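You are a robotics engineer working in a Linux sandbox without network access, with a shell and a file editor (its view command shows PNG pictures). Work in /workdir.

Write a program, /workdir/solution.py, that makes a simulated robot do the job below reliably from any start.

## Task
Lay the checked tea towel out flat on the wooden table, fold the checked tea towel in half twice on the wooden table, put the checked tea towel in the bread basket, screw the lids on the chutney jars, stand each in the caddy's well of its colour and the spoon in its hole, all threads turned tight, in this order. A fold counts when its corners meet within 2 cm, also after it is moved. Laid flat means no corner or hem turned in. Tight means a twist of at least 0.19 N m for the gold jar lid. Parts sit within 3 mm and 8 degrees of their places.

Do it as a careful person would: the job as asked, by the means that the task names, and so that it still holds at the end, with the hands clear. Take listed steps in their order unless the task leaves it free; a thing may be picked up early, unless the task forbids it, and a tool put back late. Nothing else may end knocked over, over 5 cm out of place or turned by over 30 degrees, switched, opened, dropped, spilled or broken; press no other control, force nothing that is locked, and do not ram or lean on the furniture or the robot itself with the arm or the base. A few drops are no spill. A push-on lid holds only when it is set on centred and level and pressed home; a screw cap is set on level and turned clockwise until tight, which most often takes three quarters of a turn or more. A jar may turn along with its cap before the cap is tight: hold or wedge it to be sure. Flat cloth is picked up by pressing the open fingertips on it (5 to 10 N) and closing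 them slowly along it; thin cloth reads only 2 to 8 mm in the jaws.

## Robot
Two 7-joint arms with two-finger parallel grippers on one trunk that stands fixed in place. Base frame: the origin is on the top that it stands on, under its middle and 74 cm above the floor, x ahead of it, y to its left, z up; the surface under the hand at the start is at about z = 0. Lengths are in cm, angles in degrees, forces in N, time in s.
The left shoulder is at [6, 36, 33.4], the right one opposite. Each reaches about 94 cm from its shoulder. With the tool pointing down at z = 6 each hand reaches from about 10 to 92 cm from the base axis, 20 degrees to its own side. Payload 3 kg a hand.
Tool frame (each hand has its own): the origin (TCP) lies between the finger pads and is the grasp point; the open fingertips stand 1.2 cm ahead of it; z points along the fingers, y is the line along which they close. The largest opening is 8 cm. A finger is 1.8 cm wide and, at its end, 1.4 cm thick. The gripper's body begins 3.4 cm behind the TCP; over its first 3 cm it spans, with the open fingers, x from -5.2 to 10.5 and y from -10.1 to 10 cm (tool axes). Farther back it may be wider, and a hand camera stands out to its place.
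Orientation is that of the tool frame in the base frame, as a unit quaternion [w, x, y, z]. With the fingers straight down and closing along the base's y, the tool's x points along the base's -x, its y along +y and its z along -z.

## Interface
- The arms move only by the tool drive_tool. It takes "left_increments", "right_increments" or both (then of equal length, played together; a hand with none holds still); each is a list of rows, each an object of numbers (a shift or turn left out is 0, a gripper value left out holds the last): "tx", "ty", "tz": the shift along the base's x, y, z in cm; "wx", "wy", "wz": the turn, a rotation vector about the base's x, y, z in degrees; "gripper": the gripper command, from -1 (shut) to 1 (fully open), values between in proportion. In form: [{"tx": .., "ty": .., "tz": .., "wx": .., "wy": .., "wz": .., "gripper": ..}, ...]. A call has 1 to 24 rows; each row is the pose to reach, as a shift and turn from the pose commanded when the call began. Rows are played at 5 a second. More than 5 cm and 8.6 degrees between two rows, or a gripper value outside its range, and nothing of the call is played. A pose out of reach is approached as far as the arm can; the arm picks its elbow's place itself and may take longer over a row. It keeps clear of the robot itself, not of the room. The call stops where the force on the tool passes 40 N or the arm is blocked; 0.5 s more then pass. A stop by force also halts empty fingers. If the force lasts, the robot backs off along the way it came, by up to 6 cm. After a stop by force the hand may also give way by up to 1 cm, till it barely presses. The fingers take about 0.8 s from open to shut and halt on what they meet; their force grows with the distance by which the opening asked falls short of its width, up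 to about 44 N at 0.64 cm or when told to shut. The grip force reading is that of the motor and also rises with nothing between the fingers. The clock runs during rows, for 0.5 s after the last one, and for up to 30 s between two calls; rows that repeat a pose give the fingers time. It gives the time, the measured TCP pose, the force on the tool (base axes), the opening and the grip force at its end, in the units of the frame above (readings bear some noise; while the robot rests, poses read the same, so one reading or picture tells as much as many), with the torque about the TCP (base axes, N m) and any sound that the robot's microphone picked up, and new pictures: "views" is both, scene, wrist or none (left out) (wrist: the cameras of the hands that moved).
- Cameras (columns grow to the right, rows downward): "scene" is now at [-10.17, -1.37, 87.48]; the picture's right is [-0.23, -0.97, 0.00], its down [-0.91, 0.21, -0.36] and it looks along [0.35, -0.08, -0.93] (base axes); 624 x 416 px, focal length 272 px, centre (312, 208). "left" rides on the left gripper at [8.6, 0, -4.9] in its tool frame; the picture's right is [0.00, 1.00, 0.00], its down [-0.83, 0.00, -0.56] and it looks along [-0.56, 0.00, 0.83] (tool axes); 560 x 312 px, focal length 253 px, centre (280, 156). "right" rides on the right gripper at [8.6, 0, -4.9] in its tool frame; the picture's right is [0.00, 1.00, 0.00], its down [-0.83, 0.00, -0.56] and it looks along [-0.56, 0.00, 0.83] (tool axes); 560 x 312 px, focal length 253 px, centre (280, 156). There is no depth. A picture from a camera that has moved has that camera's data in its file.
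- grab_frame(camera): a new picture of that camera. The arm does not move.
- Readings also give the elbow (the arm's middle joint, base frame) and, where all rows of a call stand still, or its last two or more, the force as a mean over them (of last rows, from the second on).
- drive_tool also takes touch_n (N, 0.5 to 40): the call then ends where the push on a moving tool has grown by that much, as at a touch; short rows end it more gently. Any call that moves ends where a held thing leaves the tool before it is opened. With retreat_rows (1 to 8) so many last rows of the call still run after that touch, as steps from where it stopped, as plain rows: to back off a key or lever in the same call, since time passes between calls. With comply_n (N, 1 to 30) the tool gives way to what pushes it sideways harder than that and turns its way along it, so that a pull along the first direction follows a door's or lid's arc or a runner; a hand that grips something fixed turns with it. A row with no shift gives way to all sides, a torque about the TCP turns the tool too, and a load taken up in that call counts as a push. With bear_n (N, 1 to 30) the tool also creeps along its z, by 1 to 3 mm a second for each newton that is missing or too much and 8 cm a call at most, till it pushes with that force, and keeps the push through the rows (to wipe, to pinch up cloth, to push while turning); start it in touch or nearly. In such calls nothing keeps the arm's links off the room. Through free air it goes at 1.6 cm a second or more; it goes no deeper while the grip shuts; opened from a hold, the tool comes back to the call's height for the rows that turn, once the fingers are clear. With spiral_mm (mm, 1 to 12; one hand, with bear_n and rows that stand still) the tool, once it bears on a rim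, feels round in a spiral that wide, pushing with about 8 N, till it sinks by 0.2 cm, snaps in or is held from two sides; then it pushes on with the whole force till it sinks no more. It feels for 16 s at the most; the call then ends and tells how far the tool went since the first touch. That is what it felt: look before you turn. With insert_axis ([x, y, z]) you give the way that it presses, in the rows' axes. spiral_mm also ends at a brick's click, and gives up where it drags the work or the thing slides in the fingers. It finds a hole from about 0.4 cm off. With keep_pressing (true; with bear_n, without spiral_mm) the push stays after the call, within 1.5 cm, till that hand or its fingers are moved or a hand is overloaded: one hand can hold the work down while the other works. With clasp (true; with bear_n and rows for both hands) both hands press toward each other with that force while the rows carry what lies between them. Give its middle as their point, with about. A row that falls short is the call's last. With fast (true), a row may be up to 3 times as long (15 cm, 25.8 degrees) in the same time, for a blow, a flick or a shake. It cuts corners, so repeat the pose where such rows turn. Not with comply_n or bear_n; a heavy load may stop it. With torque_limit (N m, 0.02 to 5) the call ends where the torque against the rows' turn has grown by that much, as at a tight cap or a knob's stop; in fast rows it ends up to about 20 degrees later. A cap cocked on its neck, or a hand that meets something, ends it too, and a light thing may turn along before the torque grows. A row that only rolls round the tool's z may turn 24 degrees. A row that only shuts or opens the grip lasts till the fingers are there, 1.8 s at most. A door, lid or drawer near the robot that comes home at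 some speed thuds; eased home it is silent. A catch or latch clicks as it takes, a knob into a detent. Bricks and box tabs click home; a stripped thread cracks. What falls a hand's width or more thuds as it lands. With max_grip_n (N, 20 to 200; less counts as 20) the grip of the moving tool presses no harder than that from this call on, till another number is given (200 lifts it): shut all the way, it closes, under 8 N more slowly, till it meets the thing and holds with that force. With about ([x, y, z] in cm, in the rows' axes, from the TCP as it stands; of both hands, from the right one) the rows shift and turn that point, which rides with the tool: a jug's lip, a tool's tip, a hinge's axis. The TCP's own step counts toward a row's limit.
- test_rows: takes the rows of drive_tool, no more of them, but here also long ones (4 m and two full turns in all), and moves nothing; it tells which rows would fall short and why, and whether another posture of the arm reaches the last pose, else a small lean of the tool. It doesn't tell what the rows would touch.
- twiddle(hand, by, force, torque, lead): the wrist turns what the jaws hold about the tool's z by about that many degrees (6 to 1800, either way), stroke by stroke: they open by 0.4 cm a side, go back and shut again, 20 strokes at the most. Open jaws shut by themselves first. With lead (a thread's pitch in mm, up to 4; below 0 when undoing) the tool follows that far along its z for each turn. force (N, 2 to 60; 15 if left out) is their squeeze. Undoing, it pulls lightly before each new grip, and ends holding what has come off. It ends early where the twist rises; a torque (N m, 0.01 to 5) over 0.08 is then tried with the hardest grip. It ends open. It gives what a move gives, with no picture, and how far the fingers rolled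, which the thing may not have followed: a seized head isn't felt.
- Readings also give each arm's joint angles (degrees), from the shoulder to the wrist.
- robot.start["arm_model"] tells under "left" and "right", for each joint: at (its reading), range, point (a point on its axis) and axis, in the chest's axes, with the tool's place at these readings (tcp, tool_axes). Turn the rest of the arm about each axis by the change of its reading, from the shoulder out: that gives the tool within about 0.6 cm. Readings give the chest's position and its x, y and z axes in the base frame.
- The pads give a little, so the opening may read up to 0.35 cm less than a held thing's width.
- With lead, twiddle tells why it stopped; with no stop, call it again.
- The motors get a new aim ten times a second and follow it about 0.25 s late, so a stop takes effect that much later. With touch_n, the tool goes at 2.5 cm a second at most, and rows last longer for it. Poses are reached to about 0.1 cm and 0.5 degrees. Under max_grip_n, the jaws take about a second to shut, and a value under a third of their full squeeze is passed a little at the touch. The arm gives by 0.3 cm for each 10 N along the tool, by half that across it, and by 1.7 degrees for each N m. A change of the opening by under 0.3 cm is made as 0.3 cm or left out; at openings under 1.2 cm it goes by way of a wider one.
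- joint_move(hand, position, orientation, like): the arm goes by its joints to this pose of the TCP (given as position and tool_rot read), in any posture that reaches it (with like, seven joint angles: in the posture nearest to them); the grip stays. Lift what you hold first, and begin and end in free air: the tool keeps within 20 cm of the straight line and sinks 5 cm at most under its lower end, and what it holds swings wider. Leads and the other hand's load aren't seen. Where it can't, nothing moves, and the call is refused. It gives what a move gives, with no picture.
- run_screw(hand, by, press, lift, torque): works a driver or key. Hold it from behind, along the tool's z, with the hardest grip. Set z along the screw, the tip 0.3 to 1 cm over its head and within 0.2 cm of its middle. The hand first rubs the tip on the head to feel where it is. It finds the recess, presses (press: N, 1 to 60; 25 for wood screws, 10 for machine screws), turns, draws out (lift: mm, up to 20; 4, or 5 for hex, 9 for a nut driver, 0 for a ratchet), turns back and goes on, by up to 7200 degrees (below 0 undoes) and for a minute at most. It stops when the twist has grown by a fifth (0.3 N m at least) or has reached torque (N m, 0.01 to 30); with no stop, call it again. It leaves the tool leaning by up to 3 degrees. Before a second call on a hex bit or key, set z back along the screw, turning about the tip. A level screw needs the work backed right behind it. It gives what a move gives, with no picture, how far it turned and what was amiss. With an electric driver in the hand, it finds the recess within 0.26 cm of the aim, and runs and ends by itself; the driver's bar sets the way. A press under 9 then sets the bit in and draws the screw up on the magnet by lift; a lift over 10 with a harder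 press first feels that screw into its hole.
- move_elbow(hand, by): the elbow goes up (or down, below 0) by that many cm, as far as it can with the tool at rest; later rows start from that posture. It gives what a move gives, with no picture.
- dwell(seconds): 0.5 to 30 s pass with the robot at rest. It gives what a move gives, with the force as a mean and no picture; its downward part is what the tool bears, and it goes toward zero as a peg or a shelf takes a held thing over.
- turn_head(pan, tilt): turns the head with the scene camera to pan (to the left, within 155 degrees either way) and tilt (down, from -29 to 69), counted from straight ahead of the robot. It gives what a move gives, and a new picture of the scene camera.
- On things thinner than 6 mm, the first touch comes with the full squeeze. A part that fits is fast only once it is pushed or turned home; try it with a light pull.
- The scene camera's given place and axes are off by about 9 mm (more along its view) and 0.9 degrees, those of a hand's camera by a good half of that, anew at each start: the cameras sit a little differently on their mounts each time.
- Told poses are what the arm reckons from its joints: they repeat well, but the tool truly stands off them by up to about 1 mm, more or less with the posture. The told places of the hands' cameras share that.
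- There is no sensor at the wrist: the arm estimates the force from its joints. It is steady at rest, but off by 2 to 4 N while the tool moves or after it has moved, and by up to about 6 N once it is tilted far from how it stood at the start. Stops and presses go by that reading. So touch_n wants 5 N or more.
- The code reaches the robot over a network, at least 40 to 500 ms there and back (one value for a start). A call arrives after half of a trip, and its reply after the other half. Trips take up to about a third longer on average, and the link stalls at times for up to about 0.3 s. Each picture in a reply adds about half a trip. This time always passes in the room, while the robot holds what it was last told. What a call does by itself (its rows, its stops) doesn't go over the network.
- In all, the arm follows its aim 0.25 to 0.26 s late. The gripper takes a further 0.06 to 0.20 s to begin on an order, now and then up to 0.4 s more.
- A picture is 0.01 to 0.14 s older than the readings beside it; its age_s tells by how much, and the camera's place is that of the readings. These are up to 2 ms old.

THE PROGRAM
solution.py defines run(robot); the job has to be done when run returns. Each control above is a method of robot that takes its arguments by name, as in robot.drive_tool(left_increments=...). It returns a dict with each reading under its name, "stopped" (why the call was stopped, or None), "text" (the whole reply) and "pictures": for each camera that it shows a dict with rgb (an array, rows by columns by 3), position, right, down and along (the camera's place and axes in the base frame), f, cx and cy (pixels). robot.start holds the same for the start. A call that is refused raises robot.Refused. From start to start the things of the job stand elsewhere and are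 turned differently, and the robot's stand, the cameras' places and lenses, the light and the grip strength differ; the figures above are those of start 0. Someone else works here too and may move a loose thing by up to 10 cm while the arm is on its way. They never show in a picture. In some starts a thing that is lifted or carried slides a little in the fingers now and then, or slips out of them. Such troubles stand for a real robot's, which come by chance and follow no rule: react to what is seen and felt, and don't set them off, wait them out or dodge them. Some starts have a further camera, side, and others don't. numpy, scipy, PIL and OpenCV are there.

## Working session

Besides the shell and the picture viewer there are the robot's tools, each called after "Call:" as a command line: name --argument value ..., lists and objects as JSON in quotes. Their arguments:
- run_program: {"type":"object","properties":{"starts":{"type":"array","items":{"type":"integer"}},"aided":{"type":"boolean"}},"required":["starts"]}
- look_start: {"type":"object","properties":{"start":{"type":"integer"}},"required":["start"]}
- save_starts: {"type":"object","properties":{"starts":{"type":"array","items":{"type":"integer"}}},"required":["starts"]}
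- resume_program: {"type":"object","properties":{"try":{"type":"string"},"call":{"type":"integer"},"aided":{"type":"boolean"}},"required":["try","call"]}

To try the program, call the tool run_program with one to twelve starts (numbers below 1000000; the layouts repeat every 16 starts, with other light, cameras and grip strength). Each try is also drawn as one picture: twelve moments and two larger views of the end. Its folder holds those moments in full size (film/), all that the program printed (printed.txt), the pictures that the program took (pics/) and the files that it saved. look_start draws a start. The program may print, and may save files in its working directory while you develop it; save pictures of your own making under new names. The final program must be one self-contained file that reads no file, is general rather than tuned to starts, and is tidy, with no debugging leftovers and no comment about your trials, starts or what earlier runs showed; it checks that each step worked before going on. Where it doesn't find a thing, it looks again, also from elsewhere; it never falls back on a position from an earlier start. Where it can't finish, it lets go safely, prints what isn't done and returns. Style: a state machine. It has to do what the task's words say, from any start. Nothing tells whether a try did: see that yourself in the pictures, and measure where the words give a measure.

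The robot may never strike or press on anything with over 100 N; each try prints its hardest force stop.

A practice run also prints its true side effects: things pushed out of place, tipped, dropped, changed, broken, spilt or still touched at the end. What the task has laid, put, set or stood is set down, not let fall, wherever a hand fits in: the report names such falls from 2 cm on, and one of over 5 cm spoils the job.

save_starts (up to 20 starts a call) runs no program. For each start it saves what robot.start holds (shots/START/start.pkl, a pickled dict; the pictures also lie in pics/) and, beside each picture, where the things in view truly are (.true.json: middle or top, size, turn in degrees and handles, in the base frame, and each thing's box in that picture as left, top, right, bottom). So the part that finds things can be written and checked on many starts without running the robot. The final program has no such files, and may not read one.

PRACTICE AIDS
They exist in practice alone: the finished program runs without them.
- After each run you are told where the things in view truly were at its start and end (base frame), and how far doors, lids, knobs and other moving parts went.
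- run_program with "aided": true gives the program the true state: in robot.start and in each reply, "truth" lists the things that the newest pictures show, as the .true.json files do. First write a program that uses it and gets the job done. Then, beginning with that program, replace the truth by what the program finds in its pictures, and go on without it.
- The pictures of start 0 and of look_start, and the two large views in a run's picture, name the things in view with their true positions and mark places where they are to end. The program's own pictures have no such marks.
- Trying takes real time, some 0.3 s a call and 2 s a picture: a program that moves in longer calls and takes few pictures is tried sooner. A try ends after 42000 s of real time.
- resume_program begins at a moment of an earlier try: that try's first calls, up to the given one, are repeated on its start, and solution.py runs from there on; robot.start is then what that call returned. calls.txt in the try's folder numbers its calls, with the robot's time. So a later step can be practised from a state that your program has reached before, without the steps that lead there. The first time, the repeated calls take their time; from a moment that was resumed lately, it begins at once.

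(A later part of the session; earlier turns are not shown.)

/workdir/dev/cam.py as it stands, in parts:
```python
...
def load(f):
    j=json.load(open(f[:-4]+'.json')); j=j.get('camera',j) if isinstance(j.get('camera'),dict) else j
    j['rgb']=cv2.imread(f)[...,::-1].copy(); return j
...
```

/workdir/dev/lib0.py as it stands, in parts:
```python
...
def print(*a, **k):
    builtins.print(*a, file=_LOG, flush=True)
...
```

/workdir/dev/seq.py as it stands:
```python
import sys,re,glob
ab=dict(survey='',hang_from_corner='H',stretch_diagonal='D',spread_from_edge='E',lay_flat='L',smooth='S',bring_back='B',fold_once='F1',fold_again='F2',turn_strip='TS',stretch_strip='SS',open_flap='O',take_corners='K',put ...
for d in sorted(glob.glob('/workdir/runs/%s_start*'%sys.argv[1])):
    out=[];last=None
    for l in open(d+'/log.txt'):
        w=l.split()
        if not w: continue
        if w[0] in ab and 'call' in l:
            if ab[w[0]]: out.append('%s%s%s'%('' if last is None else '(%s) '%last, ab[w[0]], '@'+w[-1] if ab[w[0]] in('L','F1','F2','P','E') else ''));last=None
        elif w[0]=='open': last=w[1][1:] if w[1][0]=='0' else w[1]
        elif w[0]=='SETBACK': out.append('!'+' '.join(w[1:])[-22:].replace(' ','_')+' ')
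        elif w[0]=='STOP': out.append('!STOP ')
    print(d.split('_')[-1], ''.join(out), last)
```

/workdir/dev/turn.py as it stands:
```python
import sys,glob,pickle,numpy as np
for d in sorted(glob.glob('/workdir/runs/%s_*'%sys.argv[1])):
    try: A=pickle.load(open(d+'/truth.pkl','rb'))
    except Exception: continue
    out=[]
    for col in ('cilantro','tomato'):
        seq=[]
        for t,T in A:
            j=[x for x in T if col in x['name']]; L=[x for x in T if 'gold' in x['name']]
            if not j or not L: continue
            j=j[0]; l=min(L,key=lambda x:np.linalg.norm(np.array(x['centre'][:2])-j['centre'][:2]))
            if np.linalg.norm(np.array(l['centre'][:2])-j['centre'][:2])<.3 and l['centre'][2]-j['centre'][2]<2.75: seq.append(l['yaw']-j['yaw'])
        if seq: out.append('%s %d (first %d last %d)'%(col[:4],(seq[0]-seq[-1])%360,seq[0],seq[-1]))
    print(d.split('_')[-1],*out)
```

Call:
run_program --starts '[53,54,55,56,57,58,59,60,61,62,63,64]' --aided true

```text
start 53: the program ran to its end; ended at 937 s after 554 calls; force stops 0; side effects: none; picture: runs/189_start53/film.png
truly, at the start (base frame, cm): checked tea towel middle [22.6, -24.2, 1.8], its own corners [[19.6, -16.6, 0.1], [14.1, -22.2, 2.0], [29.0, -35.4, 0.3], [36.9, -20.6, 0.1]], 31% lying open; wooden table top [36.9, -26.2, 0.0], turned -90.0 degrees; bread basket top [17.9, -57.8, 0.5], turned -83.0 degrees; wooden caddy middle [19.7, 2.0, 1.2], turned -118.0 degrees; cilantro chutney jar middle [31.1, 17.5, 3.0], turned -90.0 degrees; tomato chutney jar middle [23.3, 17.5, 3.0], turned -90.0 degrees; chutney spoon middle [19.4, 14.3, 6.3], turned -90.0 degrees; gold jar lid middle [15.5, 17.5, 1.1], turned -90.0 degrees; gold jar lid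 middle [7.7, 17.5, 1.1], turned -90.0 degrees; leaflet middle [63.0, -19.5, 13.3], turned -85.0 degrees; bread basket middle [17.9, -57.8, 2.0], turned -83.0 degrees
truly, at the end (base frame, cm): checked tea towel middle [19.1, -58.0, 0.9], its own corners [[26.5, -48.3, 0.9], [26.6, -48.1, 0.6], [26.2, -48.9, 1.8], [26.4, -48.8, 1.1]], 27% lying open; wooden table top [36.9, -26.2, 0.0], turned -90.0 degrees; bread basket top [17.9, -57.8, 0.5], turned -83.0 degrees; wooden caddy middle [19.8, 2.0, 1.2], turned -118.0 degrees; cilantro chutney jar middle [16.5, 3.7, 3.2], turned 46.0 degrees; tomato chutney jar middle [23.2, 0.3, 3.2], turned 46.0 degrees; chutney spoon middle [18.4, -0.7, 6.5], turned -113.0 degrees; gold jar lid middle [16.5, 3.7, 5.5], turned -3.0 degrees; gold jar lid middle [23.2, 0.3, 5.5], turned 29.0 degrees; bread basket middle [17.9, -57.8, 2.0], turned -83.0 degrees

start 54: the program ran to its end; ended at 802 s after 528 calls; force stops 0; side effects: none; picture: runs/189_start54/film.png
truly, at the start (base frame, cm): checked tea towel middle [22.6, -24.2, 1.8], its own corners [[19.6, -16.6, 0.1], [14.1, -22.2, 2.0], [29.0, -35.4, 0.3], [36.9, -20.6, 0.1]], 31% lying open; wooden table top [36.9, -26.2, 0.0], turned -90.0 degrees; bread basket top [22.2, -57.5, 0.5], turned -87.0 degrees; wooden caddy middle [20.6, 4.2, 1.2], turned -80.0 degrees; cilantro chutney jar middle [31.3, 18.7, 3.0], turned -92.0 degrees; tomato chutney jar middle [23.5, 18.9, 3.0], turned -92.0 degrees; chutney spoon middle [19.5, 15.8, 6.3], turned -92.0 degrees; gold jar lid middle [15.7, 19.1, 1.1], turned -92.0 degrees; gold jar lid middle [7.9, 19.3, 1.1], turned -92.0 degrees; leaflet middle [63.0, -21.8, 13.3], turned -87.0 degrees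; bread basket middle [22.2, -57.5, 2.0], turned -87.0 degrees
truly, at the end (base frame, cm): checked tea towel middle [23.4, -58.1, 0.9], its own corners [[30.8, -49.1, 0.8], [31.0, -48.8, 0.6], [31.0, -49.1, 1.7], [31.4, -49.4, 0.8]], 26% lying open; wooden table top [36.9, -26.2, 0.0], turned -90.0 degrees; bread basket top [22.2, -57.5, 0.5], turned -87.0 degrees; wooden caddy middle [20.6, 4.2, 1.2], turned -80.0 degrees; cilantro chutney jar middle [16.9, 3.5, 3.2], turned 44.0 degrees; tomato chutney jar middle [24.2, 4.8, 3.2], turned 47.0 degrees; chutney spoon middle [21.1, 1.2, 6.5], turned -72.0 degrees; gold jar lid middle [16.9, 3.5, 5.5], turned -4.0 degrees; gold jar lid middle [24.2, 4.8, 5.5], turned 14.0 degrees; bread basket middle [22.2, -57.5, 2.0], turned -87.0 degrees; leaflet middle [63.0, -21.8, 13.3], turned -87.0 degrees

start 55: the program ran to its end; ended at 844 s after 505 calls; force stops 0; side effects: none; picture: runs/189_start55/film.png
truly, at the start (base frame, cm): checked tea towel middle [22.6, -24.2, 1.8], its own corners [[19.6, -16.6, 0.1], [14.1, -22.2, 2.0], [29.0, -35.4, 0.3], [36.9, -20.6, 0.1]], 31% lying open; wooden table top [36.9, -26.2, 0.0], turned -90.0 degrees; bread basket top [18.5, -58.3, 0.5], turned -86.0 degrees; wooden caddy middle [18.1, 4.0, 1.2], turned -104.0 degrees; cilantro chutney jar middle [30.9, 20.2, 3.0], turned -84.0 degrees; tomato chutney jar middle [23.2, 19.4, 3.0], turned -84.0 degrees; chutney spoon middle [19.6, 15.8, 6.3], turned -84.0 degrees; gold jar lid middle [15.4, 18.5, 1.1], turned -84.0 degrees; gold jar lid middle [7.7, 17.6, 1.1], turned -84.0 degrees; leaflet middle [64.2, -19.4, 13.3], turned -94.0 degrees; bread basket middle [18.5, -58.3, 2.0], turned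 -86.0 degrees
truly, at the end (base frame, cm): checked tea towel middle [19.8, -58.7, 1.0], its own corners [[28.0, -50.0, 0.8], [28.1, -50.1, 0.6], [27.7, -49.9, 1.5], [28.3, -50.1, 0.8]], 26% lying open; wooden table top [36.9, -26.2, 0.0], turned -90.0 degrees; bread basket top [18.5, -58.3, 0.5], turned -86.0 degrees; wooden caddy middle [18.1, 4.1, 1.2], turned -104.0 degrees; cilantro chutney jar middle [14.4, 5.1, 3.2], turned 56.0 degrees; tomato chutney jar middle [21.7, 3.2, 3.2], turned 55.0 degrees; chutney spoon middle [17.3, 2.0, 6.5], turned -102.0 degrees; gold jar lid middle [14.4, 5.1, 5.5], turned -7.0 degrees; gold jar lid middle [21.7, 3.2, 5.5], turned 35.0 degrees; bread basket middle [18.5, -58.3, 2.0], turned -86.0 degrees

start 56: the program ran to its end; ended at 881 s after 521 calls; force stops 3, the hardest at 58 N; side effects: none; picture: runs/189_start56/film.png
truly, at the start (base frame, cm): checked tea towel middle [22.6, -24.2, 1.8], its own corners [[19.6, -16.6, 0.1], [14.1, -22.2, 2.0], [29.0, -35.4, 0.3], [36.9, -20.6, 0.1]], 31% lying open; wooden table top [36.9, -26.2, 0.0], turned -90.0 degrees; bread basket top [20.0, -59.3, 0.5], turned -90.0 degrees; wooden caddy middle [23.3, 1.8, 1.2], turned -78.0 degrees; cilantro chutney jar middle [31.3, 21.7, 3.0], turned -84.0 degrees; tomato chutney jar middle [23.5, 20.9, 3.0], turned -84.0 degrees; chutney spoon middle [19.9, 17.3, 6.3], turned -84.0 degrees; gold jar lid middle [15.7, 20.1, 1.1], turned -84.0 degrees; gold jar lid middle [8.0, 19.3, 1.1], turned -84.0 degrees; leaflet middle [65.6, -23.4, 13.3], turned -94.0 degrees; bread basket middle [20.0, -59.3, 2.0], turned -90.0 degrees
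truly, at the end (base frame, cm): checked tea towel middle [21.6, -60.1, 0.9], its own corners [[30.2, -51.4, 0.8], [30.6, -51.7, 0.8], [29.8, -51.6, 1.8], [30.4, -52.0, 1.0]], 26% lying open; wooden table top [36.9, -26.2, 0.0], turned -90.0 degrees; bread basket top [20.0, -59.3, 0.5], turned -90.0 degrees; wooden caddy middle [23.3, 1.8, 1.2], turned -78.0 degrees; cilantro chutney jar middle [19.6, 1.0, 3.2], turned 55.0 degrees; tomato chutney jar middle [26.9, 2.6, 3.2], turned 55.0 degrees; chutney spoon middle [23.9, -0.7, 6.6], turned -72.0 degrees; gold jar lid middle [19.6, 1.0, 5.5], turned -7.0 degrees; gold jar lid middle [26.9, 2.6, 5.5], turned 36.0 degrees; bread basket middle [20.0, -59.3, 2.0], turned -90.0 degrees; leaflet middle [65.6, -23.4, 13.3], turned -94.0 degrees

start 57: the program ran to its end; ended at 854 s after 524 calls; force stops 1, the hardest at 40 N; side effects: none; picture: runs/189_start57/film.png
truly, at the start (base frame, cm): checked tea towel middle [22.6, -24.2, 1.8], its own corners [[19.6, -16.6, 0.1], [14.1, -22.2, 2.0], [29.0, -35.4, 0.3], [36.9, -20.6, 0.1]], 31% lying open; wooden table top [36.9, -26.2, 0.0], turned -90.0 degrees; wooden caddy middle [20.8, 2.0, 1.2], turned -101.0 degrees; cilantro chutney jar middle [31.1, 17.5, 3.0], turned -90.0 degrees; tomato chutney jar middle [23.3, 17.5, 3.0], turned -90.0 degrees; chutney spoon middle [19.4, 14.3, 6.3], turned -90.0 degrees; gold jar lid middle [15.5, 17.5, 1.1], turned -90.0 degrees; gold jar lid middle [7.7, 17.5, 1.1], turned -90.0 degrees; leaflet middle [63.1, -25.7, 13.3], turned -81.0 degrees; bread basket middle [21.0, -57.7, 2.0], turned -86.0 degrees
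truly, at the end (base frame, cm): checked tea towel middle [22.5, -57.6, 1.2], its own corners [[30.7, -49.7, 0.6], [31.1, -50.0, 0.6], [30.3, -49.4, 1.8], [30.9, -50.1, 0.8]], 24% lying open; wooden table top [36.9, -26.2, 0.0], turned -90.0 degrees; wooden caddy middle [20.8, 2.0, 1.2], turned -101.0 degrees; cilantro chutney jar middle [17.2, 2.8, 3.2], turned 46.0 degrees; tomato chutney jar middle [24.4, 1.2, 3.2], turned 47.0 degrees; chutney spoon middle [20.2, -0.8, 6.5], turned -90.0 degrees; gold jar lid middle [17.2, 2.8, 5.5], turned -2.0 degrees; gold jar lid middle [24.4, 1.2, 5.5], turned 30.0 degrees; bread basket middle [21.0, -57.7, 2.0], turned -86.0 degrees; leaflet middle [63.1, -25.7, 13.3], turned -81.0 degrees

start 58: the program ran to its end; ended at 1008 s after 541 calls; force stops 4, the hardest at 50 N; side effects: none; picture: runs/189_start58/film.png
truly, at the start (base frame, cm): checked tea towel middle [22.6, -24.2, 1.8], its own corners [[19.6, -16.6, 0.1], [14.1, -22.2, 2.0], [28.9, -35.4, 0.3], [36.9, -20.6, 0.1]], 31% lying open; wooden table top [36.9, -26.2, 0.0], turned -90.0 degrees; bread basket top [21.6, -58.2, 0.5], turned -94.0 degrees; wooden caddy middle [24.1, 3.7, 1.2], turned -100.0 degrees; cilantro chutney jar middle [31.3, 16.7, 3.0], turned -95.0 degrees; tomato chutney jar middle [23.5, 17.3, 3.0], turned -95.0 degrees; chutney spoon middle [19.4, 14.5, 6.3], turned -95.0 degrees; gold jar lid middle [15.7, 18.0, 1.1], turned -95.0 degrees; gold jar lid middle [8.0, 18.6, 1.1], turned -95.0 degrees; leaflet middle [66.2, -22.7, 13.3], turned -88.0 degrees; bread basket middle [21.6, -58.2, 2.0], turned -94.0 degrees
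truly, at the end (base frame, cm): checked tea towel middle [23.1, -58.3, 1.2], its own corners [[33.1, -52.1, 0.8], [33.7, -52.1, 0.7], [31.4, -51.5, 1.6], [31.9, -51.9, 0.9]], 25% lying open; wooden table top [36.9, -26.2, 0.0], turned -90.0 degrees; bread basket top [21.6, -58.2, 0.5], turned -94.0 degrees; wooden caddy middle [24.2, 3.7, 1.2], turned -100.0 degrees; cilantro chutney jar middle [20.6, 4.4, 3.2], turned 39.0 degrees; tomato chutney jar middle [27.9, 3.0, 3.2], turned 40.0 degrees; chutney spoon middle [23.6, 0.8, 6.5], turned -93.0 degrees; gold jar lid middle [20.6, 4.4, 5.5], turned 3.0 degrees; gold jar lid middle [27.9, 3.0, 5.5], turned 24.0 degrees; bread basket middle [21.6, -58.2, 2.0], turned -94.0 degrees

start 59: the program ran to its end; ended at 984 s after 565 calls; force stops 3, the hardest at 57 N; side effects: none; picture: runs/189_start59/film.png
truly, at the start (base frame, cm): checked tea towel middle [22.6, -24.2, 1.8], its own corners [[19.6, -16.6, 0.1], [14.1, -22.2, 2.0], [29.0, -35.4, 0.3], [36.9, -20.6, 0.1]], 31% lying open; wooden table top [36.9, -26.2, 0.0], turned -90.0 degrees; bread basket top [20.9, -57.5, 0.5], turned -90.0 degrees; wooden caddy middle [23.4, 5.2, 1.2], turned -102.0 degrees; cilantro chutney jar middle [31.3, 18.0, 3.0], turned -89.0 degrees; tomato chutney jar middle [23.5, 18.0, 3.0], turned -89.0 degrees; chutney spoon middle [19.6, 14.7, 6.3], turned -89.0 degrees; gold jar lid middle [15.7, 17.9, 1.1], turned -89.0 degrees; gold jar lid middle [7.9, 17.8, 1.1], turned -89.0 degrees; leaflet middle [65.8, -23.5, 13.3], turned -91.0 degrees; bread basket middle [20.9, -57.5, 2.0], turned -90.0 degrees
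truly, at the end (base frame, cm): checked tea towel middle [22.3, -58.7, 0.9], its own corners [[31.0, -50.3, 0.7], [31.8, -51.2, 0.6], [30.5, -50.2, 1.8], [31.1, -50.2, 0.9]], 26% lying open; wooden table top [36.9, -26.2, 0.0], turned -90.0 degrees; bread basket top [20.9, -57.5, 0.5], turned -90.0 degrees; wooden caddy middle [23.4, 5.2, 1.2], turned -103.0 degrees; cilantro chutney jar middle [19.9, 6.1, 3.2], turned 45.0 degrees; tomato chutney jar middle [27.1, 4.4, 3.2], turned 44.0 degrees; chutney spoon middle [22.8, 2.3, 6.5], turned -99.0 degrees; gold jar lid middle [19.9, 6.1, 5.5], turned -1.0 degrees; gold jar lid middle [27.1, 4.4, 5.5], turned 13.0 degrees; bread basket middle [20.9, -57.5, 2.0], turned -90.0 degrees; leaflet middle [65.8, -23.5, 13.3], turned -91.0 degrees

start 60: the program ran to its end; ended at 978 s after 507 calls; force stops 0; side effects: none; picture: runs/189_start60/film.png
truly, at the start (base frame, cm): checked tea towel middle [22.6, -24.2, 1.8], its own corners [[19.6, -16.6, 0.1], [14.1, -22.2, 2.0], [29.0, -35.4, 0.3], [36.9, -20.6, 0.1]], 31% lying open; wooden table top [36.9, -26.2, 0.0], turned -90.0 degrees; bread basket top [22.8, -56.3, 0.5], turned -83.0 degrees; wooden caddy middle [22.7, 3.1, 1.2], turned -76.0 degrees; cilantro chutney jar middle [31.1, 17.5, 3.0], turned -90.0 degrees; tomato chutney jar middle [23.3, 17.5, 3.0], turned -90.0 degrees; chutney spoon middle [19.4, 14.3, 6.3], turned -90.0 degrees; gold jar lid middle [15.5, 17.5, 1.1], turned -90.0 degrees; gold jar lid middle [7.7, 17.5, 1.1], turned -90.0 degrees; leaflet middle [65.8, -21.2, 13.3], turned -92.0 degrees; bread basket middle [22.8, -56.3, 2.0], turned -83.0 degrees
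truly, at the end (base frame, cm): checked tea towel middle [24.1, -57.0, 0.8], its own corners [[31.8, -47.7, 0.9], [31.9, -47.6, 0.8], [31.1, -47.4, 1.8], [31.7, -47.4, 1.0]], 26% lying open; wooden table top [36.9, -26.2, 0.0], turned -90.0 degrees; bread basket top [22.8, -56.3, 0.5], turned -83.0 degrees; wooden caddy middle [22.7, 3.1, 1.2], turned -76.0 degrees; cilantro chutney jar middle [19.0, 2.2, 3.2], turned 47.0 degrees; tomato chutney jar middle [26.3, 3.9, 3.2], turned 46.0 degrees; chutney spoon middle [23.4, 0.3, 6.5], turned -72.0 degrees; gold jar lid middle [19.0, 2.2, 5.5], turned -4.0 degrees; gold jar lid middle [26.3, 3.9, 5.5], turned 28.0 degrees; bread basket middle [22.8, -56.3, 2.0], turned -83.0 degrees

start 61: the program ran to its end; ended at 836 s after 516 calls; force stops 0; side effects: none; picture: runs/189_start61/film.png
truly, at the start (base frame, cm): checked tea towel middle [22.6, -24.2, 1.8], its own corners [[19.6, -16.6, 0.1], [14.1, -22.2, 2.0], [29.0, -35.4, 0.3], [36.9, -20.6, 0.1]], 31% lying open; wooden table top [36.9, -26.2, 0.0], turned -90.0 degrees; bread basket top [20.9, -58.8, 0.5], turned -92.0 degrees; wooden caddy middle [21.2, 2.3, 1.2], turned -99.0 degrees; cilantro chutney jar middle [30.9, 23.8, 3.0], turned -78.0 degrees; tomato chutney jar middle [23.3, 22.2, 3.0], turned -78.0 degrees; chutney spoon middle [20.2, 18.2, 6.3], turned -78.0 degrees; gold jar lid middle [15.7, 20.6, 1.1], turned -78.0 degrees; gold jar lid middle [8.0, 18.9, 1.1], turned -78.0 degrees; leaflet middle [62.4, -24.8, 13.3], turned -96.0 degrees; bread basket middle [20.9, -58.8, 2.0], turned -92.0 degrees
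truly, at the end (base frame, cm): checked tea towel middle [21.5, -59.4, 1.0], its own corners [[30.3, -51.4, 0.7], [30.7, -51.6, 0.7], [30.3, -51.3, 1.7], [30.9, -51.9, 0.8]], 26% lying open; wooden table top [36.9, -26.2, 0.0], turned -90.0 degrees; bread basket top [20.9, -58.8, 0.5], turned -92.0 degrees; wooden caddy middle [21.3, 2.2, 1.2], turned -98.0 degrees; cilantro chutney jar middle [17.6, 2.7, 3.2], turned 60.0 degrees; tomato chutney jar middle [25.0, 1.7, 3.2], turned 59.0 degrees; chutney spoon middle [20.8, -0.7, 6.5], turned -93.0 degrees; gold jar lid middle [17.6, 2.7, 5.5], turned 66.0 degrees; gold jar lid middle [25.0, 1.7, 5.5], turned 43.0 degrees; bread basket middle [20.9, -58.8, 2.0], turned -92.0 degrees; leaflet middle [62.4, -24.8, 13.3], turned -96.0 degrees

start 62: the program ran to its end; ended at 904 s after 497 calls; force stops 0; side effects: none; picture: runs/189_start62/film.png
truly, at the start (base frame, cm): checked tea towel middle [22.6, -24.2, 1.8], its own corners [[19.6, -16.6, 0.1], [14.1, -22.2, 2.0], [29.0, -35.4, 0.3], [36.9, -20.6, 0.1]], 31% lying open; wooden table top [36.9, -26.2, 0.0], turned -90.0 degrees; wooden caddy middle [21.1, 2.8, 1.2], turned -120.0 degrees; cilantro chutney jar middle [31.3, 21.0, 3.0], turned -84.0 degrees; tomato chutney jar middle [23.6, 20.3, 3.0], turned -84.0 degrees; chutney spoon middle [20.0, 16.7, 6.3], turned -84.0 degrees; gold jar lid middle [15.8, 19.5, 1.1], turned -84.0 degrees; gold jar lid middle [8.0, 18.7, 1.1], turned -84.0 degrees; leaflet middle [65.0, -21.6, 13.3], turned -87.0 degrees; bread basket middle [19.6, -56.9, 2.0], turned -84.0 degrees
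truly, at the end (base frame, cm): checked tea towel middle [20.7, -57.2, 0.9], its own corners [[28.8, -48.3, 0.8], [28.8, -48.1, 0.6], [28.2, -48.3, 1.7], [28.5, -48.3, 1.0]], 26% lying open; wooden table top [36.9, -26.2, 0.0], turned -90.0 degrees; wooden caddy middle [21.2, 2.7, 1.2], turned -120.0 degrees; cilantro chutney jar middle [18.0, 4.6, 3.2], turned 52.0 degrees; tomato chutney jar middle [24.4, 0.8, 3.2], turned 59.0 degrees; chutney spoon middle [19.7, 0.2, 6.5], turned -114.0 degrees; gold jar lid middle [18.0, 4.6, 5.5], turned 3.0 degrees; gold jar lid middle [24.4, 0.8, 5.5], turned 41.0 degrees; bread basket middle [19.6, -56.9, 2.0], turned -84.0 degrees

start 63: the program ran to its end; ended at 927 s after 525 calls; force stops 0; side effects: none; picture: runs/189_start63/film.png
truly, at the start (base frame, cm): checked tea towel middle [22.6, -24.2, 1.8], its own corners [[19.6, -16.6, 0.1], [14.1, -22.2, 2.0], [29.0, -35.4, 0.3], [36.9, -20.6, 0.1]], 31% lying open; wooden table top [36.9, -26.2, 0.0], turned -90.0 degrees; wooden caddy middle [20.0, 4.3, 1.2], turned -101.0 degrees; cilantro chutney jar middle [31.1, 17.5, 3.0], turned -90.0 degrees; tomato chutney jar middle [23.3, 17.5, 3.0], turned -90.0 degrees; chutney spoon middle [19.4, 14.3, 6.3], turned -90.0 degrees; gold jar lid middle [15.5, 17.5, 1.1], turned -90.0 degrees; gold jar lid middle [7.7, 17.5, 1.1], turned -90.0 degrees; leaflet middle [63.1, -20.4, 13.3], turned -88.0 degrees; bread basket middle [20.7, -57.3, 2.0], turned -81.0 degrees
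truly, at the end (base frame, cm): checked tea towel middle [22.1, -58.0, 0.9], its own corners [[28.9, -48.1, 0.7], [29.1, -48.2, 0.6], [28.7, -48.2, 1.7], [29.4, -48.4, 0.8]], 26% lying open; wooden table top [36.9, -26.2, 0.0], turned -90.0 degrees; wooden caddy middle [20.1, 4.1, 1.2], turned -101.0 degrees; cilantro chutney jar middle [16.6, 4.8, 3.2], turned 45.0 degrees; tomato chutney jar middle [23.8, 3.4, 3.2], turned 50.0 degrees; chutney spoon middle [19.7, 1.2, 6.5], turned -95.0 degrees; gold jar lid middle [16.6, 4.8, 5.5], turned -5.0 degrees; gold jar lid middle [23.8, 3.4, 5.5], turned 28.0 degrees; bread basket middle [20.7, -57.3, 2.0], turned -81.0 degrees

start 64: the program ran to its end; ended at 882 s after 529 calls; force stops 0; side effects: none; picture: runs/189_start64/film.png
truly, at the start (base frame, cm): checked tea towel middle [22.6, -24.2, 1.8], its own corners [[19.6, -16.6, 0.1], [14.1, -22.2, 2.0], [29.0, -35.4, 0.3], [36.9, -20.6, 0.1]], 31% lying open; wooden table top [36.9, -26.2, 0.0], turned -90.0 degrees; bread basket top [20.7, -56.4, 0.5], turned -77.0 degrees; wooden caddy middle [22.1, 2.3, 1.2], turned -101.0 degrees; cilantro chutney jar middle [30.8, 18.6, 3.0], turned -85.0 degrees; tomato chutney jar middle [23.0, 18.0, 3.0], turned -85.0 degrees; chutney spoon middle [19.4, 14.4, 6.3], turned -85.0 degrees; gold jar lid middle [15.2, 17.3, 1.1], turned -85.0 degrees; gold jar lid middle [7.4, 16.6, 1.1], turned -85.0 degrees; leaflet middle [64.6, -24.0, 13.3], turned -90.0 degrees; bread basket middle [20.7, -56.4, 2.0], turned -77.0 degrees
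truly, at the end (base frame, cm): checked tea towel middle [22.7, -56.3, 1.1], its own corners [[29.1, -46.9, 0.7], [29.6, -46.8, 0.6], [28.5, -46.9, 1.5], [29.8, -47.6, 0.8]], 26% lying open; wooden table top [36.9, -26.2, 0.0], turned -90.0 degrees; bread basket top [20.7, -56.4, 0.5], turned -77.0 degrees; wooden caddy middle [22.1, 2.3, 1.2], turned -101.0 degrees; cilantro chutney jar middle [18.4, 3.0, 3.2], turned 52.0 degrees; tomato chutney jar middle [25.7, 1.7, 3.2], turned 51.0 degrees; chutney spoon middle [21.7, -0.2, 6.6], turned -96.0 degrees; gold jar lid middle [18.4, 3.0, 5.5], turned 2.0 degrees; gold jar lid middle [25.7, 1.7, 5.5], turned 44.0 degrees; bread basket middle [20.7, -56.4, 2.0], turned -77.0 degrees; leaflet middle [64.6, -24.0, 13.3], turned -90.0 degrees
```

```bash
cd /workdir; python3 dev/seq.py 189; grep -h BASKET runs/189*/log.txt | sed 's/.*open/open/' | cut -c1-140; python3 dev/turn.py 189; tail -qn2 runs/189*/log.txt | grep -v '^end' | cut -c1-100
```

```text
start53 (.31) HD(.47) E@91(.71) L@119(.98) B(1.00) F1@152(.50) TS(.51) B(.51) B(.50) F2@215O(.26) B(.27) KP@278C!no_longer_where_it_was r None
start54 (.31) HD(.47) E@95(.69) L@123(.98) S(.99) B(.98) F1@164(.52) TS(.51) B(.51) B(.51) B(.50) F2@235O(.25) B(.27) KP@298C!et_down_beside_the_lid r None
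start55 (.31) HD(.46) E@99(.68) L@127(.98) B(.99) F1@160(.51) TS(.51) B(.51) F2@215O(.26) B(.27) KP@278C None
start56 (.31) HD(.45) E@93(.70) L@119(.97) B(.99) F1@153!STOP !STOP !STOP (.51) TS(.51) B(.51) B(.51) F2@222O(.27) B(.27) KP@285C None
start57 (.31) HD(.46) E@91(.68) L@119(.97) B(.99) F1@153(.50) TS(.51) B(.51) F2@208O(.26) B(.27) KP@271C!STOP !e_from_after_the_stop) r None
start58 (.31) HD(.48) E@95(.71) L@120(.99) B(1.00) F1@154!STOP !STOP !STOP (.51) TS(.51) B(.51) B!STOP !e_from_after_the_stop) r(.45) SS(.49) SS(.50) B(.49) F2@257O(.26) B(.27) KP@320C None
start59 (.31) HD(.41) E@93(.72) L@119(.99) B(1.00) F1@153!STOP !STOP !STOP (.50) TS(.50) B(.50) B(.51) F2@222O(.26) B(.27) KP@285C!et_down_beside_the_lid r!ot_slide_into_its_well r None
start60 (.31) HD(.39) E@91(.81) L@119(.99) S(1.00) B(1.00) F1@159(.51) TS(.51) B(.52) F2@214O(.25) B(.27) KP@277C!STOP  None
start61 (.31) HD(.42) E@95(.69) L@123(.97) B(1.00) F1@156(.51) TS(.51) B(.51) B(.51) F2@219O(.25) B(.27) KP@282C None
start62 (.31) HD(.47) E@97(.72) L@122(.99) B(1.00) F1@156(.51) TS(.51) B(.51) B(.51) F2@219O(.26) B(.26) KP@282C None
start63 (.31) HD(.42) E@91(.71) L@119(.97) B(1.00) F1@152(.52) TS(.51) B(.51) B(.52) F2@215O(.25) B(.26) KP@278C!no_longer_where_it_was r None
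start64 (.31) HD(.46) E@91(.67) L@119(.98) S(1.00) B(.98) F1@160(.50) TS(.52) B(.50) B(.51) B(.51) B(.50) F2@239O(.26) B(.27) KP@310C None
open 0.27 top 2.0 [[26.5,-48.3,0.9],[26.6,-48.1,0.6],[26.2,-48.9,1.8],[26.4,-48.8,1.1]] SPREAD 1.50
open 0.26 top 2.4 [[30.8,-49.1,0.8],[31.0,-48.8,0.6],[31.0,-49.1,1.7],[31.4,-49.4,0.8]] SPREAD 1.14
open 0.26 top 4.4 [[28.0,-50.0,0.8],[28.1,-50.1,0.6],[27.7,-49.9,1.5],[28.3,-50.1,0.8]] SPREAD 1.00
open 0.26 top 2.7 [[30.2,-51.4,0.8],[30.6,-51.7,0.8],[29.8,-51.6,1.8],[30.4,-52.0,1.0]] SPREAD 1.28
open 0.24 top 4.0 [[30.7,-49.7,0.6],[31.1,-50.0,0.6],[30.3,-49.4,1.8],[30.9,-50.1,0.8]] SPREAD 1.56
open 0.25 top 2.9 [[33.1,-52.1,0.8],[33.7,-52.1,0.7],[31.4,-51.5,1.6],[31.9,-51.9,0.9]] SPREAD 2.54
open 0.26 top 2.2 [[31.0,-50.3,0.7],[31.8,-51.2,0.6],[30.5,-50.2,1.8],[31.1,-50.2,0.9]] SPREAD 2.03
open 0.26 top 2.0 [[31.8,-47.7,0.9],[31.9,-47.6,0.8],[31.1,-47.4,1.8],[31.7,-47.4,1.0]] SPREAD 1.30
open 0.26 top 4.2 [[30.3,-51.4,0.7],[30.7,-51.6,0.7],[30.3,-51.3,1.7],[30.9,-51.9,0.8]] SPREAD 1.24
open 0.26 top 2.3 [[28.8,-48.3,0.8],[28.8,-48.1,0.6],[28.2,-48.3,1.7],[28.5,-48.3,1.0]] SPREAD 1.27
open 0.26 top 2.3 [[28.9,-48.1,0.7],[29.1,-48.2,0.6],[28.7,-48.2,1.7],[29.4,-48.4,0.8]] SPREAD 1.17
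open 0.26 top 2.6 [[29.1,-46.9,0.7],[29.6,-46.8,0.6],[28.5,-46.9,1.5],[29.8,-47.6,0.8]] SPREAD 1.63
start53 cila 354 (first -55 last -49) toma 353 (first -24 last -17)
start54 cila 353 (first -55 last -48) toma 355 (first -38 last -33)
start55 cila 358 (first -65 last -63) toma 357 (first -23 last -20)
start56 cila 356 (first -66 last -62) toma 356 (first -23 last -19)
start57 cila 353 (first -55 last -48) toma 354 (first -23 last -17)
start58 cila 351 (first -45 last -36) toma 352 (first -24 last -16)
start59 cila 352 (first -54 last -46) toma 352 (first -39 last -31)
start60 cila 354 (first -57 last -51) toma 354 (first -24 last -18)
start61 cila 353 (first -1 last 6) toma 354 (first -22 last -16)
start62 cila 353 (first -56 last -49) toma 0 (first -18 last -18)
start63 cila 353 (first -57 last -50) toma 358 (first -24 last -22)
start64 cila 355 (first -55 last -50) toma 353 (first -14 last -7)
The job is done.
The job is done.
The job is done.
The job is done.
The job is done.
The job is done.
The job is done.
The job is done.
The job is done.
The job is done.
The job is done.
The job is done.
```

```bash
cd /workdir; for s in 56 58 59; do echo == $s; awk '/^fold_once/,/^take_corners/' runs/189_start$s/log.txt | grep -v '^survey' | sed 's/; the commanded.*//; s/([0-9.,|]*)//g' | cut -c1-175; done
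```

```text
== 56
fold_once  270.9 call 153
   press l F5.1 dz0.05 r0.22 r F8.8 dz0.12 r-0.12
  STOP 290.7 stopped in row 6 (left hand): the force on the tool passed its limit at 47 N (the readings are from after the stop)
   press l F12.4 dz0.02 r0.05 r F12.4 dz0.11 r-0.05
  STOP 296.4 stopped in row 7 (left hand): the force on the tool passed its limit at 46 N (the readings are from after the stop)
   press l F10.5 dz0.02 r0.06 r F10.2 dz0.11 r-0.13
  STOP 302.6 stopped in row 7 (left hand): the force on the tool passed its limit at 58 N (the readings are from after the stop)
   scoop l [47.84 48.17] w0.27 r [47.87 12.17] w0.25
   far_edge [63.65 29.69] [-0.4  -0.14] -0.9
   low flap 4.62 0:(-4.8,-19.3|1.9) 1:(-0.0,-19.8|0.3) 2:(-0.2,19.5|0.1) 3:(-4.9,19.6|1.8) 
   wiped 0:(-0.8,-19.0|2.0) 1:(0.2,-19.7|0.3) 2: 3:(-0.5,19.3|1.2) 
   pressed 0:(0.4,-19.2|1.2) 1:(0.3,-19.6|0.3) 2: 3:(-0.4,19.3|1.1) 
   look l True [55.24 29.61] 16.1x40.0 y0.0 s0.56 e0.92     
         open 0.51 top 1.5 [[63.4,10.3,1.2],[63.2,9.9,0.3],[63.7,49.0,0.1],[63.2,48.9,1.1]] 
turn_strip  348.5 call 197
   look o True [46.42 41.41] 40.1x16.2 y-11.1 s0.65 e0.91     
         open 0.51 top 1.5 [[67.0,45.1,1.2],[67.4,44.8,0.3],[28.6,53.0,-0.4],[28.6,52.5,1.1]] 
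bring_back  368.5 call 206
   look o True [46.05 44.82] 40.1x16.0 y1.2 s0.69 e0.94     
         open 0.51 top 1.5 [[65.4,52.9,1.2],[65.9,52.6,-0.2],[26.3,52.4,-0.7],[26.3,52.1,1.1]] 
bring_back  380.8 call 214
   look o True [46.02 45.21] 40.0x16.0 y0.5 s0.93 e0.94     
         open 0.51 top 1.3 [[65.5,53.0,1.1],[66.0,52.6,-0.3],[26.3,52.8,-0.9],[26.3,52.6,1.0]] 
fold_again  390.1 call 222
   grip left 0.27
   shut c2 [26.4 53.2  0.7] 3:(0.0,-0.3,0.1) 0:(39.1,-0.2,0.4) 1:(39.6,-0.6,-1.0) SPREAD 39.62 mid [46.0, 45.5, 0.2] w 0.27 2.73 call 229
   let go c2 [66.1 53.5  0.9] 3:(0.4,-1.2,-0.4) 0:(-0.2,-0.4,-1.0) 1:(0.1,-1.0,-1.1) SPREAD 1.49 mid [55.8, 46.7, 0.6] w 2.42 2.73 call 234
open_flap  425.7 call 234
   look o True [56.01 45.4 ] 19.8x16.3 y-2.4 s4.37 e0.28     
         open 0.26 top 3.4 [[65.9,53.1,-0.1],[66.2,52.5,-0.2],[66.1,53.5,0.9],[66.5,52.3,0.5]] SPREAD 1.49
   look o True [57.05 45.1 ] 20.3x16.6 y2.2 s0.59 e0.92     
         open 0.26 top 2.2 [[66.2,53.1,-0.1],[66.6,52.6,-0.3],[66.7,53.2,0.6],[66.8,52.7,0.0]] SPREAD 1.09
   look o True [57.   40.85] 20.4x16.5 y2.0 s0.43 e0.91     
         open 0.27 top 2.1 [[66.2,48.9,0.4],[66.6,48.4,0.2],[66.7,49.0,1.0],[66.8,48.5,0.4]] SPREAD 1.00
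bring_back  460.4 call 254
   look o True [55.58 45.13] 20.3x16.5 y0.2 s0.53 e0.92     
         open 0.27 top 2.2 [[65.1,52.9,0.0],[65.5,52.4,0.0],[65.5,53.0,0.7],[65.7,52.5,0.1]] SPREAD 0.92
take_corners  471.4 call 262
== 58
fold_once  282.9 call 154
   press l F8.5 dz0.02 r0.14 r F7.0 dz0.01 r-0.09
  STOP 303.7 stopped in row 7 (left hand): the force on the tool passed its limit at 48 N (the readings are from after the stop)
   press l F9.8 dz0.01 r0.06 r F8.8 dz0.00 r-0.09
  STOP 309.9 stopped in row 5 (left hand): the force on the tool passed its limit at 50 N (the readings are from after the stop)
   press l F12.0 dz0.01 r0.13 r F8.4 dz0.01 r-0.12
  STOP 316.4 stopped in row 6 (left hand): the force on the tool passed its limit at 46 N (the readings are from after the stop)
   scoop l [47.82 48.27] w0.22 r [47.74 12.27] w0.00
   press r F8.1 dz0.01 r-0.11
   scoop r [47.74 12.27] w0.31
   far_edge [63.58 29.73] [-0.12 -1.51] -3.2
   low flap 4.39 0:(-4.6,-19.0|2.6) 1:(0.1,-19.7|0.4) 2:(-0.2,19.2|0.1) 3:(-4.7,19.3|1.6) 
   wiped 0:(0.0,-19.2|1.1) 1:(0.2,-19.8|0.3) 2:(-0.0,19.3|0.1) 3:(-0.7,19.3|1.3) 
   pressed 0:(0.1,-19.2|1.1) 1:(0.2,-19.8|0.3) 2:(-0.0,19.3|0.1) 3:(-0.7,19.3|1.3) 
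   look l True [55.36 28.47] 16.0x40.0 y-2.5 s0.51 e0.89     
         open 0.51 top 1.3 [[62.5,9.0,1.1],[62.5,8.4,0.3],[64.5,47.5,0.1],[63.8,47.5,1.3]] 
turn_strip  378.2 call 201
   look o True [46.18 41.21] 40.1x16.2 y-11.8 s1.01 e0.93     
         open 0.51 top 1.3 [[66.9,44.5,1.1],[67.4,44.4,0.3],[28.7,52.9,-0.5],[28.6,52.4,1.3]] 
bring_back  399.1 call 210
   look o True [46.01 44.73] 40.1x16.0 y1.2 s1.16 e0.93    
         open 0.51 top 1.2 [[65.5,52.7,0.9],[66.0,52.6,-0.3],[26.4,52.3,-0.8],[26.4,51.9,1.2]] 
bring_back  412.4 call 218
  STOP 420.1 stopped in row 1 (left hand): the force on the tool passed its limit at 50 N (the readings are from after the stop)
SETBACK stopped in row 1 (left hand): the force on the tool passed its limit at 50 N (the readings are from after the stop)
bring_back: stopped in row 1 (left hand): the force on the tool passed its limit at 50 N (the readings are from after the stop)
recover  420.1 call 223
   look o True [45.97 45.23] 36.0x16.2 y1.3 s0.95 e0.79     
         open 0.45 top 3.1 [[63.4,53.1,0.8],[63.9,53.0,-0.4],[28.5,52.9,-0.9],[28.4,52.6,1.1]] 
stretch_strip  434.9 call 233
   look o True [47.43 45.29] 39.1x16.0 y1.2 s1.52 e0.79     
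         open 0.49 top 1.7 [[66.5,53.2,0.9],[67.0,53.0,-0.4],[28.5,52.9,-0.9],[28.4,52.6,1.1]] 
stretch_strip  450.6 call 241
   look o True [49.71 45.65] 40.3x15.6 y-0.2 s1.03 e0.92     
         open 0.50 top 1.4 [[69.4,53.4,0.7],[69.9,53.1,-0.7],[30.5,52.4,-2.8],[30.4,53.8,-0.2]] 
bring_back  466.3 call 249
   look o True [46.32 45.53] 40.0x15.9 y-0.8 s1.05 e0.90     
         open 0.49 top 1.3 [[65.8,52.9,1.1],[66.3,52.9,-0.4],[27.4,52.5,-2.8],[27.3,53.9,-0.3]] 
fold_again  477.5 call 257
   grip left 0.29
   shut c2 [28.3 52.9  0.5] 3:(-0.9,1.3,0.2) 0: 1:(38.0,0.0,-0.9) SPREAD 38.94 mid [46.3, 46.0, 0.2] w 0.29 3.49 call 264
   let go c2 [66.3 53.6  1. ] 3:(0.3,-1.0,-1.0) 0:(1.1,-0.8,-1.2) 1:(1.6,-1.0,-1.4) SPREAD 2.35 mid [56.6, 47.3, 0.5] w 2.41 3.49 call 269
open_flap  519.0 call 269
   look o True [56.93 46.19] 20.0x16.4 y-5.6 s0.94 e0.18  
         open 0.26 top 3.6 [[67.4,52.8,-0.2],[67.9,52.6,-0.4],[66.3,53.6,1.0],[66.6,52.6,0.0]] SPREAD 2.35
   look o True [57.72 45.89] 20.0x16.4 y-1.8 s0.85 e0.91   
         open 0.26 top 2.3 [[67.9,53.1,-0.4],[68.3,52.9,-0.6],[67.0,53.9,0.5],[67.2,53.1,-0.2]] SPREAD 1.97
   look o True [57.82 41.09] 20.1x16.8 y-1.8 s0.63 e0.90   
         open 0.26 top 2.2 [[67.9,48.2,0.3],[68.4,48.0,0.2],[67.1,48.7,1.4],[67.3,48.2,0.4]] SPREAD 1.90
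bring_back  556.0 call 289
   look o True [55.62 45.13] 20.1x16.8 y-0.3 s0.58 e0.91   
         open 0.27 top 2.1 [[65.6,52.5,0.0],[66.1,52.4,0.0],[64.7,53.1,1.0],[64.9,52.5,0.2]] SPREAD 1.86
take_corners  568.5 call 297
== 59
fold_once  273.6 call 153
   press l F9.6 dz-0.01 r0.14 r F10.6 dz0.03 r-0.11
  STOP 293.9 stopped in row 5 (left hand): the force on the tool passed its limit at 50 N (the readings are from after the stop)
   press l F10.2 dz0.00 r0.14 r F10.2 dz0.04 r-0.07
  STOP 300.0 stopped in row 5 (left hand): the force on the tool passed its limit at 47 N (the readings are from after the stop)
   press l F10.5 dz0.00 r0.14 r F10.3 dz0.01 r-0.07
  STOP 306.7 stopped in row 8 (left hand): the force on the tool passed its limit at 57 N (the readings are from after the stop)
   scoop l [47.86 48.26] w0.23 r [47.84 12.26] w0.25
   far_edge [63.65 29.75] [ 0.69 -0.17] 1.2
   low flap 3.75 0:(-3.9,-19.2|2.1) 1:(-0.7,-19.9|0.1) 2:(-0.1,19.3|0.1) 3:(-4.0,19.4|1.8) 
   wiped 0:(-0.5,-18.8|2.1) 1:(-0.2,-19.8|0.1) 2:(-0.4,19.3|0.1) 3:(-0.0,19.0|1.4) 
   pressed 0:(1.0,-19.0|1.0) 1:(-0.2,-19.8|0.1) 2:(-0.3,19.3|0.1) 3: 
   look l True [56.42 29.23] 16.0x39.8 y2.6 s0.84 e0.87     
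         open 0.50 top 1.7 [[65.7,10.6,1.0],[64.6,9.8,0.1],[63.6,48.9,0.1],[64.1,48.7,1.2]] 
turn_strip  356.3 call 197
   look o True [46.25 41.57] 39.9x16.1 y-11.1 s0.88 e0.92     
         open 0.50 top 1.7 [[66.8,45.5,1.3],[67.3,44.3,0.1],[28.5,52.7,-0.3],[28.8,53.2,1.1]] 
bring_back  376.8 call 206
   look o True [46.04 44.76] 39.9x16.3 y1.2 s1.01 e0.87     
         open 0.50 top 1.7 [[65.5,53.0,1.0],[66.2,51.8,0.0],[26.5,52.2,-0.2],[26.7,52.7,1.2]] 
bring_back  389.4 call 214
   look o True [46.14 45.21] 39.9x16.2 y0.6 s1.05 e0.90     
         open 0.51 top 1.7 [[65.6,53.3,0.8],[66.3,52.0,0.0],[26.6,52.5,-0.7],[26.7,53.3,0.8]] 
fold_again  399.1 call 222
   grip left 0.28
   shut c2 [26.7 52.7  0.7] 3: 0: 1:(39.6,-0.7,-0.7) SPREAD 39.61 mid [46.1, 45.5, 0.2] w 0.28 2.69 call 229
   let go c2 [66.1 53.1  1.1] 3:(0.2,-0.1,-1.3) 0:(-0.3,0.1,-1.4) 1:(0.3,-1.2,-1.1) SPREAD 1.66 mid [56.0, 46.6, 0.6] w 2.39 2.69 call 234
open_flap  435.2 call 234
   look o True [55.89 45.29] 19.7x16.2 y-1.3 s5.15 e0.32   
         open 0.25 top 3.3 [[65.8,53.2,-0.3],[66.4,51.9,0.0],[66.1,53.1,1.1],[66.3,53.0,-0.2]] SPREAD 1.66
   look o True [57.18 45.24] 20.5x16.4 y3.4 s0.51 e0.89     
         open 0.26 top 2.2 [[66.0,53.5,-0.6],[66.6,52.3,-0.3],[66.6,53.5,0.5],[66.5,53.6,-0.4]] SPREAD 1.44
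   look o True [57.15 40.72] 20.6x16.4 y3.1 s0.52 e0.89     
         open 0.26 top 2.2 [[66.0,49.1,0.2],[66.7,47.9,0.1],[66.7,48.9,1.1],[66.6,49.1,0.4]] SPREAD 1.41
bring_back  471.9 call 254
   look o True [55.53 45.19] 20.6x16.4 y-0.2 s0.47 e0.89    
         open 0.27 top 2.2 [[64.9,53.1,-0.2],[65.4,51.8,0.0],[65.5,52.9,0.9],[65.4,53.1,0.0]] SPREAD 1.42
take_corners  483.8 call 262
```

```bash
cd /workdir; sed -n 218,225p runs/189_start58/calls.txt; for s in 53 54 55 57 59 60 63; do echo == $s; awk '/^take_spoon/,/^end/' runs/189_start$s/log.txt | grep -v noreach | sed 's/; the commanded.*//' | grep -B1 -A3 'SETBACK\|STOP' | grep -v '^[a-z_]*:' | cut -c1-150; done; python3 - <<'EOF'
import pickle,numpy as np
for s in (55,56,64,53):
    T=pickle.load(open('runs/189_start%d/truth.pkl'%s,'rb')); out=[]
    for t,L in T:
        for x in L:
            if 'chutney spoon' in x['name'] and 'centre' in x:
                k=(x['centre'],x.get('tilt'))
                if not out or k!=out[-1][1]: out.append((t,k))
            if 'caddy' in x['name']: c=x
    print(s,'hole',np.round(np.array(c['centre'][:2])+2.92*np.array([np.cos(np.radians(c['yaw'])),np.sin(np.radians(c['yaw']))]),2),out[:4],out[-7:])
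EOF
```

```text
218 412.7 s grab_frame
219 413.4 s test_rows
220 415.9 s drive_tool
221 418.1 s drive_tool
222 419.3 s drive_tool
223 420.1 s drive_tool
224 422.2 s drive_tool
225 423.6 s drive_tool
== 53
cap_jar green 583.8 call 317
SETBACK the lid is no longer where it was
recover green 591.7 call 322
cap_jar green 601.1 call 331
== 54
cap_jar red 605.9 call 385
SETBACK the fingers did not get down beside the lid
recover red 615.0 call 398
cap_jar red 623.7 call 406
== 55
== 57
cap_jar green 547.0 call 311
  STOP 557.9 stopped in row 6 (right hand): the force on the tool passed its limit at 40 N (the readings are from after the stop)
SETBACK stopped in row 6 (right hand): the force on the tool passed its limit at 40 N (the readings are from after the stop)
recover green 557.9 call 318
cap_jar green 568.3 call 329
== 59
cap_jar red 709.1 call 380
SETBACK the fingers did not get down beside the lid
recover red 722.1 call 394
cap_jar red 732.7 call 405
--
   grip right 5.34
SETBACK the jar did not slide into its well
recover green 895.7 call 505
stand_jar green 914.4 call 520
== 60
   grip right 5.3
  STOP 669.8 stopped in row 2 (right hand): it sank and bears again, or is held from two sides
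screw_lid green 672.4 call 337
cap_jar red 747.1 call 374
   grip right 5.34
== 63
cap_jar green 586.2 call 318
SETBACK the lid is no longer where it was
recover green 594.2 call 323
cap_jar green 605.6 call 334
55 hole [17.39  1.27] [(4.5, ([19.6, 15.8, 6.3], 0)), (532.9, ([19.5, 15.8, 6.4], 0)), (534.1, ([19.6, 15.8, 9.4], 0)), (535.6, ([19.3, 12.3, 13.3], 1))] [(823.0, ([17.3, 1.3, 9.2], 2)), (823.8, ([17.1, 1.0, 9.9], 2)), (825.8, ([17.1, 1.0, 8.3], 2)), (826.7, ([17.1, 0.9, 9.3], 2)), (827.5, ([17.4, 1.6, 9.8], 2)), (830.8, ([17.3, 1.5, 6.6], 2)), (832.1, ([17.3, 2.0, 6.5], 7))]
56 hole [23.91 -1.06] [(4.3, ([19.9, 17.3, 6.3], 0)), (564.2, ([19.9, 17.3, 9.4], 0)), (565.7, ([19.9, 13.8, 13.4], 0)), (571.5, ([55.1, 37.1, 9.0], 0))] [(859.2, ([23.9, -1.1, 9.2], 1)), (860.1, ([23.9, -1.4, 9.9], 1)), (862.2, ([23.9, -1.4, 8.3], 1)), (863.1, ([23.9, -1.4, 9.3], 1)), (864.0, ([23.8, -0.8, 9.9], 1)), (867.4, ([23.8, -0.9, 6.6], 1)), (868.9, ([23.9, -0.7, 6.6], 3))]
64 hole [21.54 -0.57] [(4.1, ([19.4, 14.4, 6.3], 0)), (578.7, ([19.3, 14.5, 9.4], 0)), (580.2, ([19.2, 11.0, 13.3], 0)), (None, ([19.2, 11.1, 13.3], 0))] [(861.4, ([21.5, -0.8, 9.8], 2)), (863.4, ([21.5, -0.8, 8.3], 2)), (864.4, ([21.5, -0.9, 9.4], 2)), (865.3, ([21.7, -0.2, 9.7], 2)), (868.6, ([21.6, -0.3, 6.6], 2)), (870.0, ([21.6, -0.5, 6.5], 1)), (871.9, ([21.7, -0.2, 6.6], 4))]
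53 hole [18.43 -0.58] [(4.2, ([19.4, 14.3, 6.3], 0)), (567.3, ([19.5, 14.3, 6.3], 0)), (568.7, ([19.5, 14.3, 9.4], 0)), (570.3, ([19.1, 11.0, 13.4], 1))] [(914.2, ([18.8, -0.9, 9.9], 1)), (916.4, ([18.9, -0.9, 8.3], 1)), (917.3, ([18.9, -0.9, 9.3], 1)), (918.3, ([18.4, -0.5, 9.9], 2)), (921.7, ([18.4, -0.5, 6.6], 1)), (923.2, ([18.4, -0.6, 6.5], 1)), (925.1, ([18.4, -0.7, 6.5], 0))]
```

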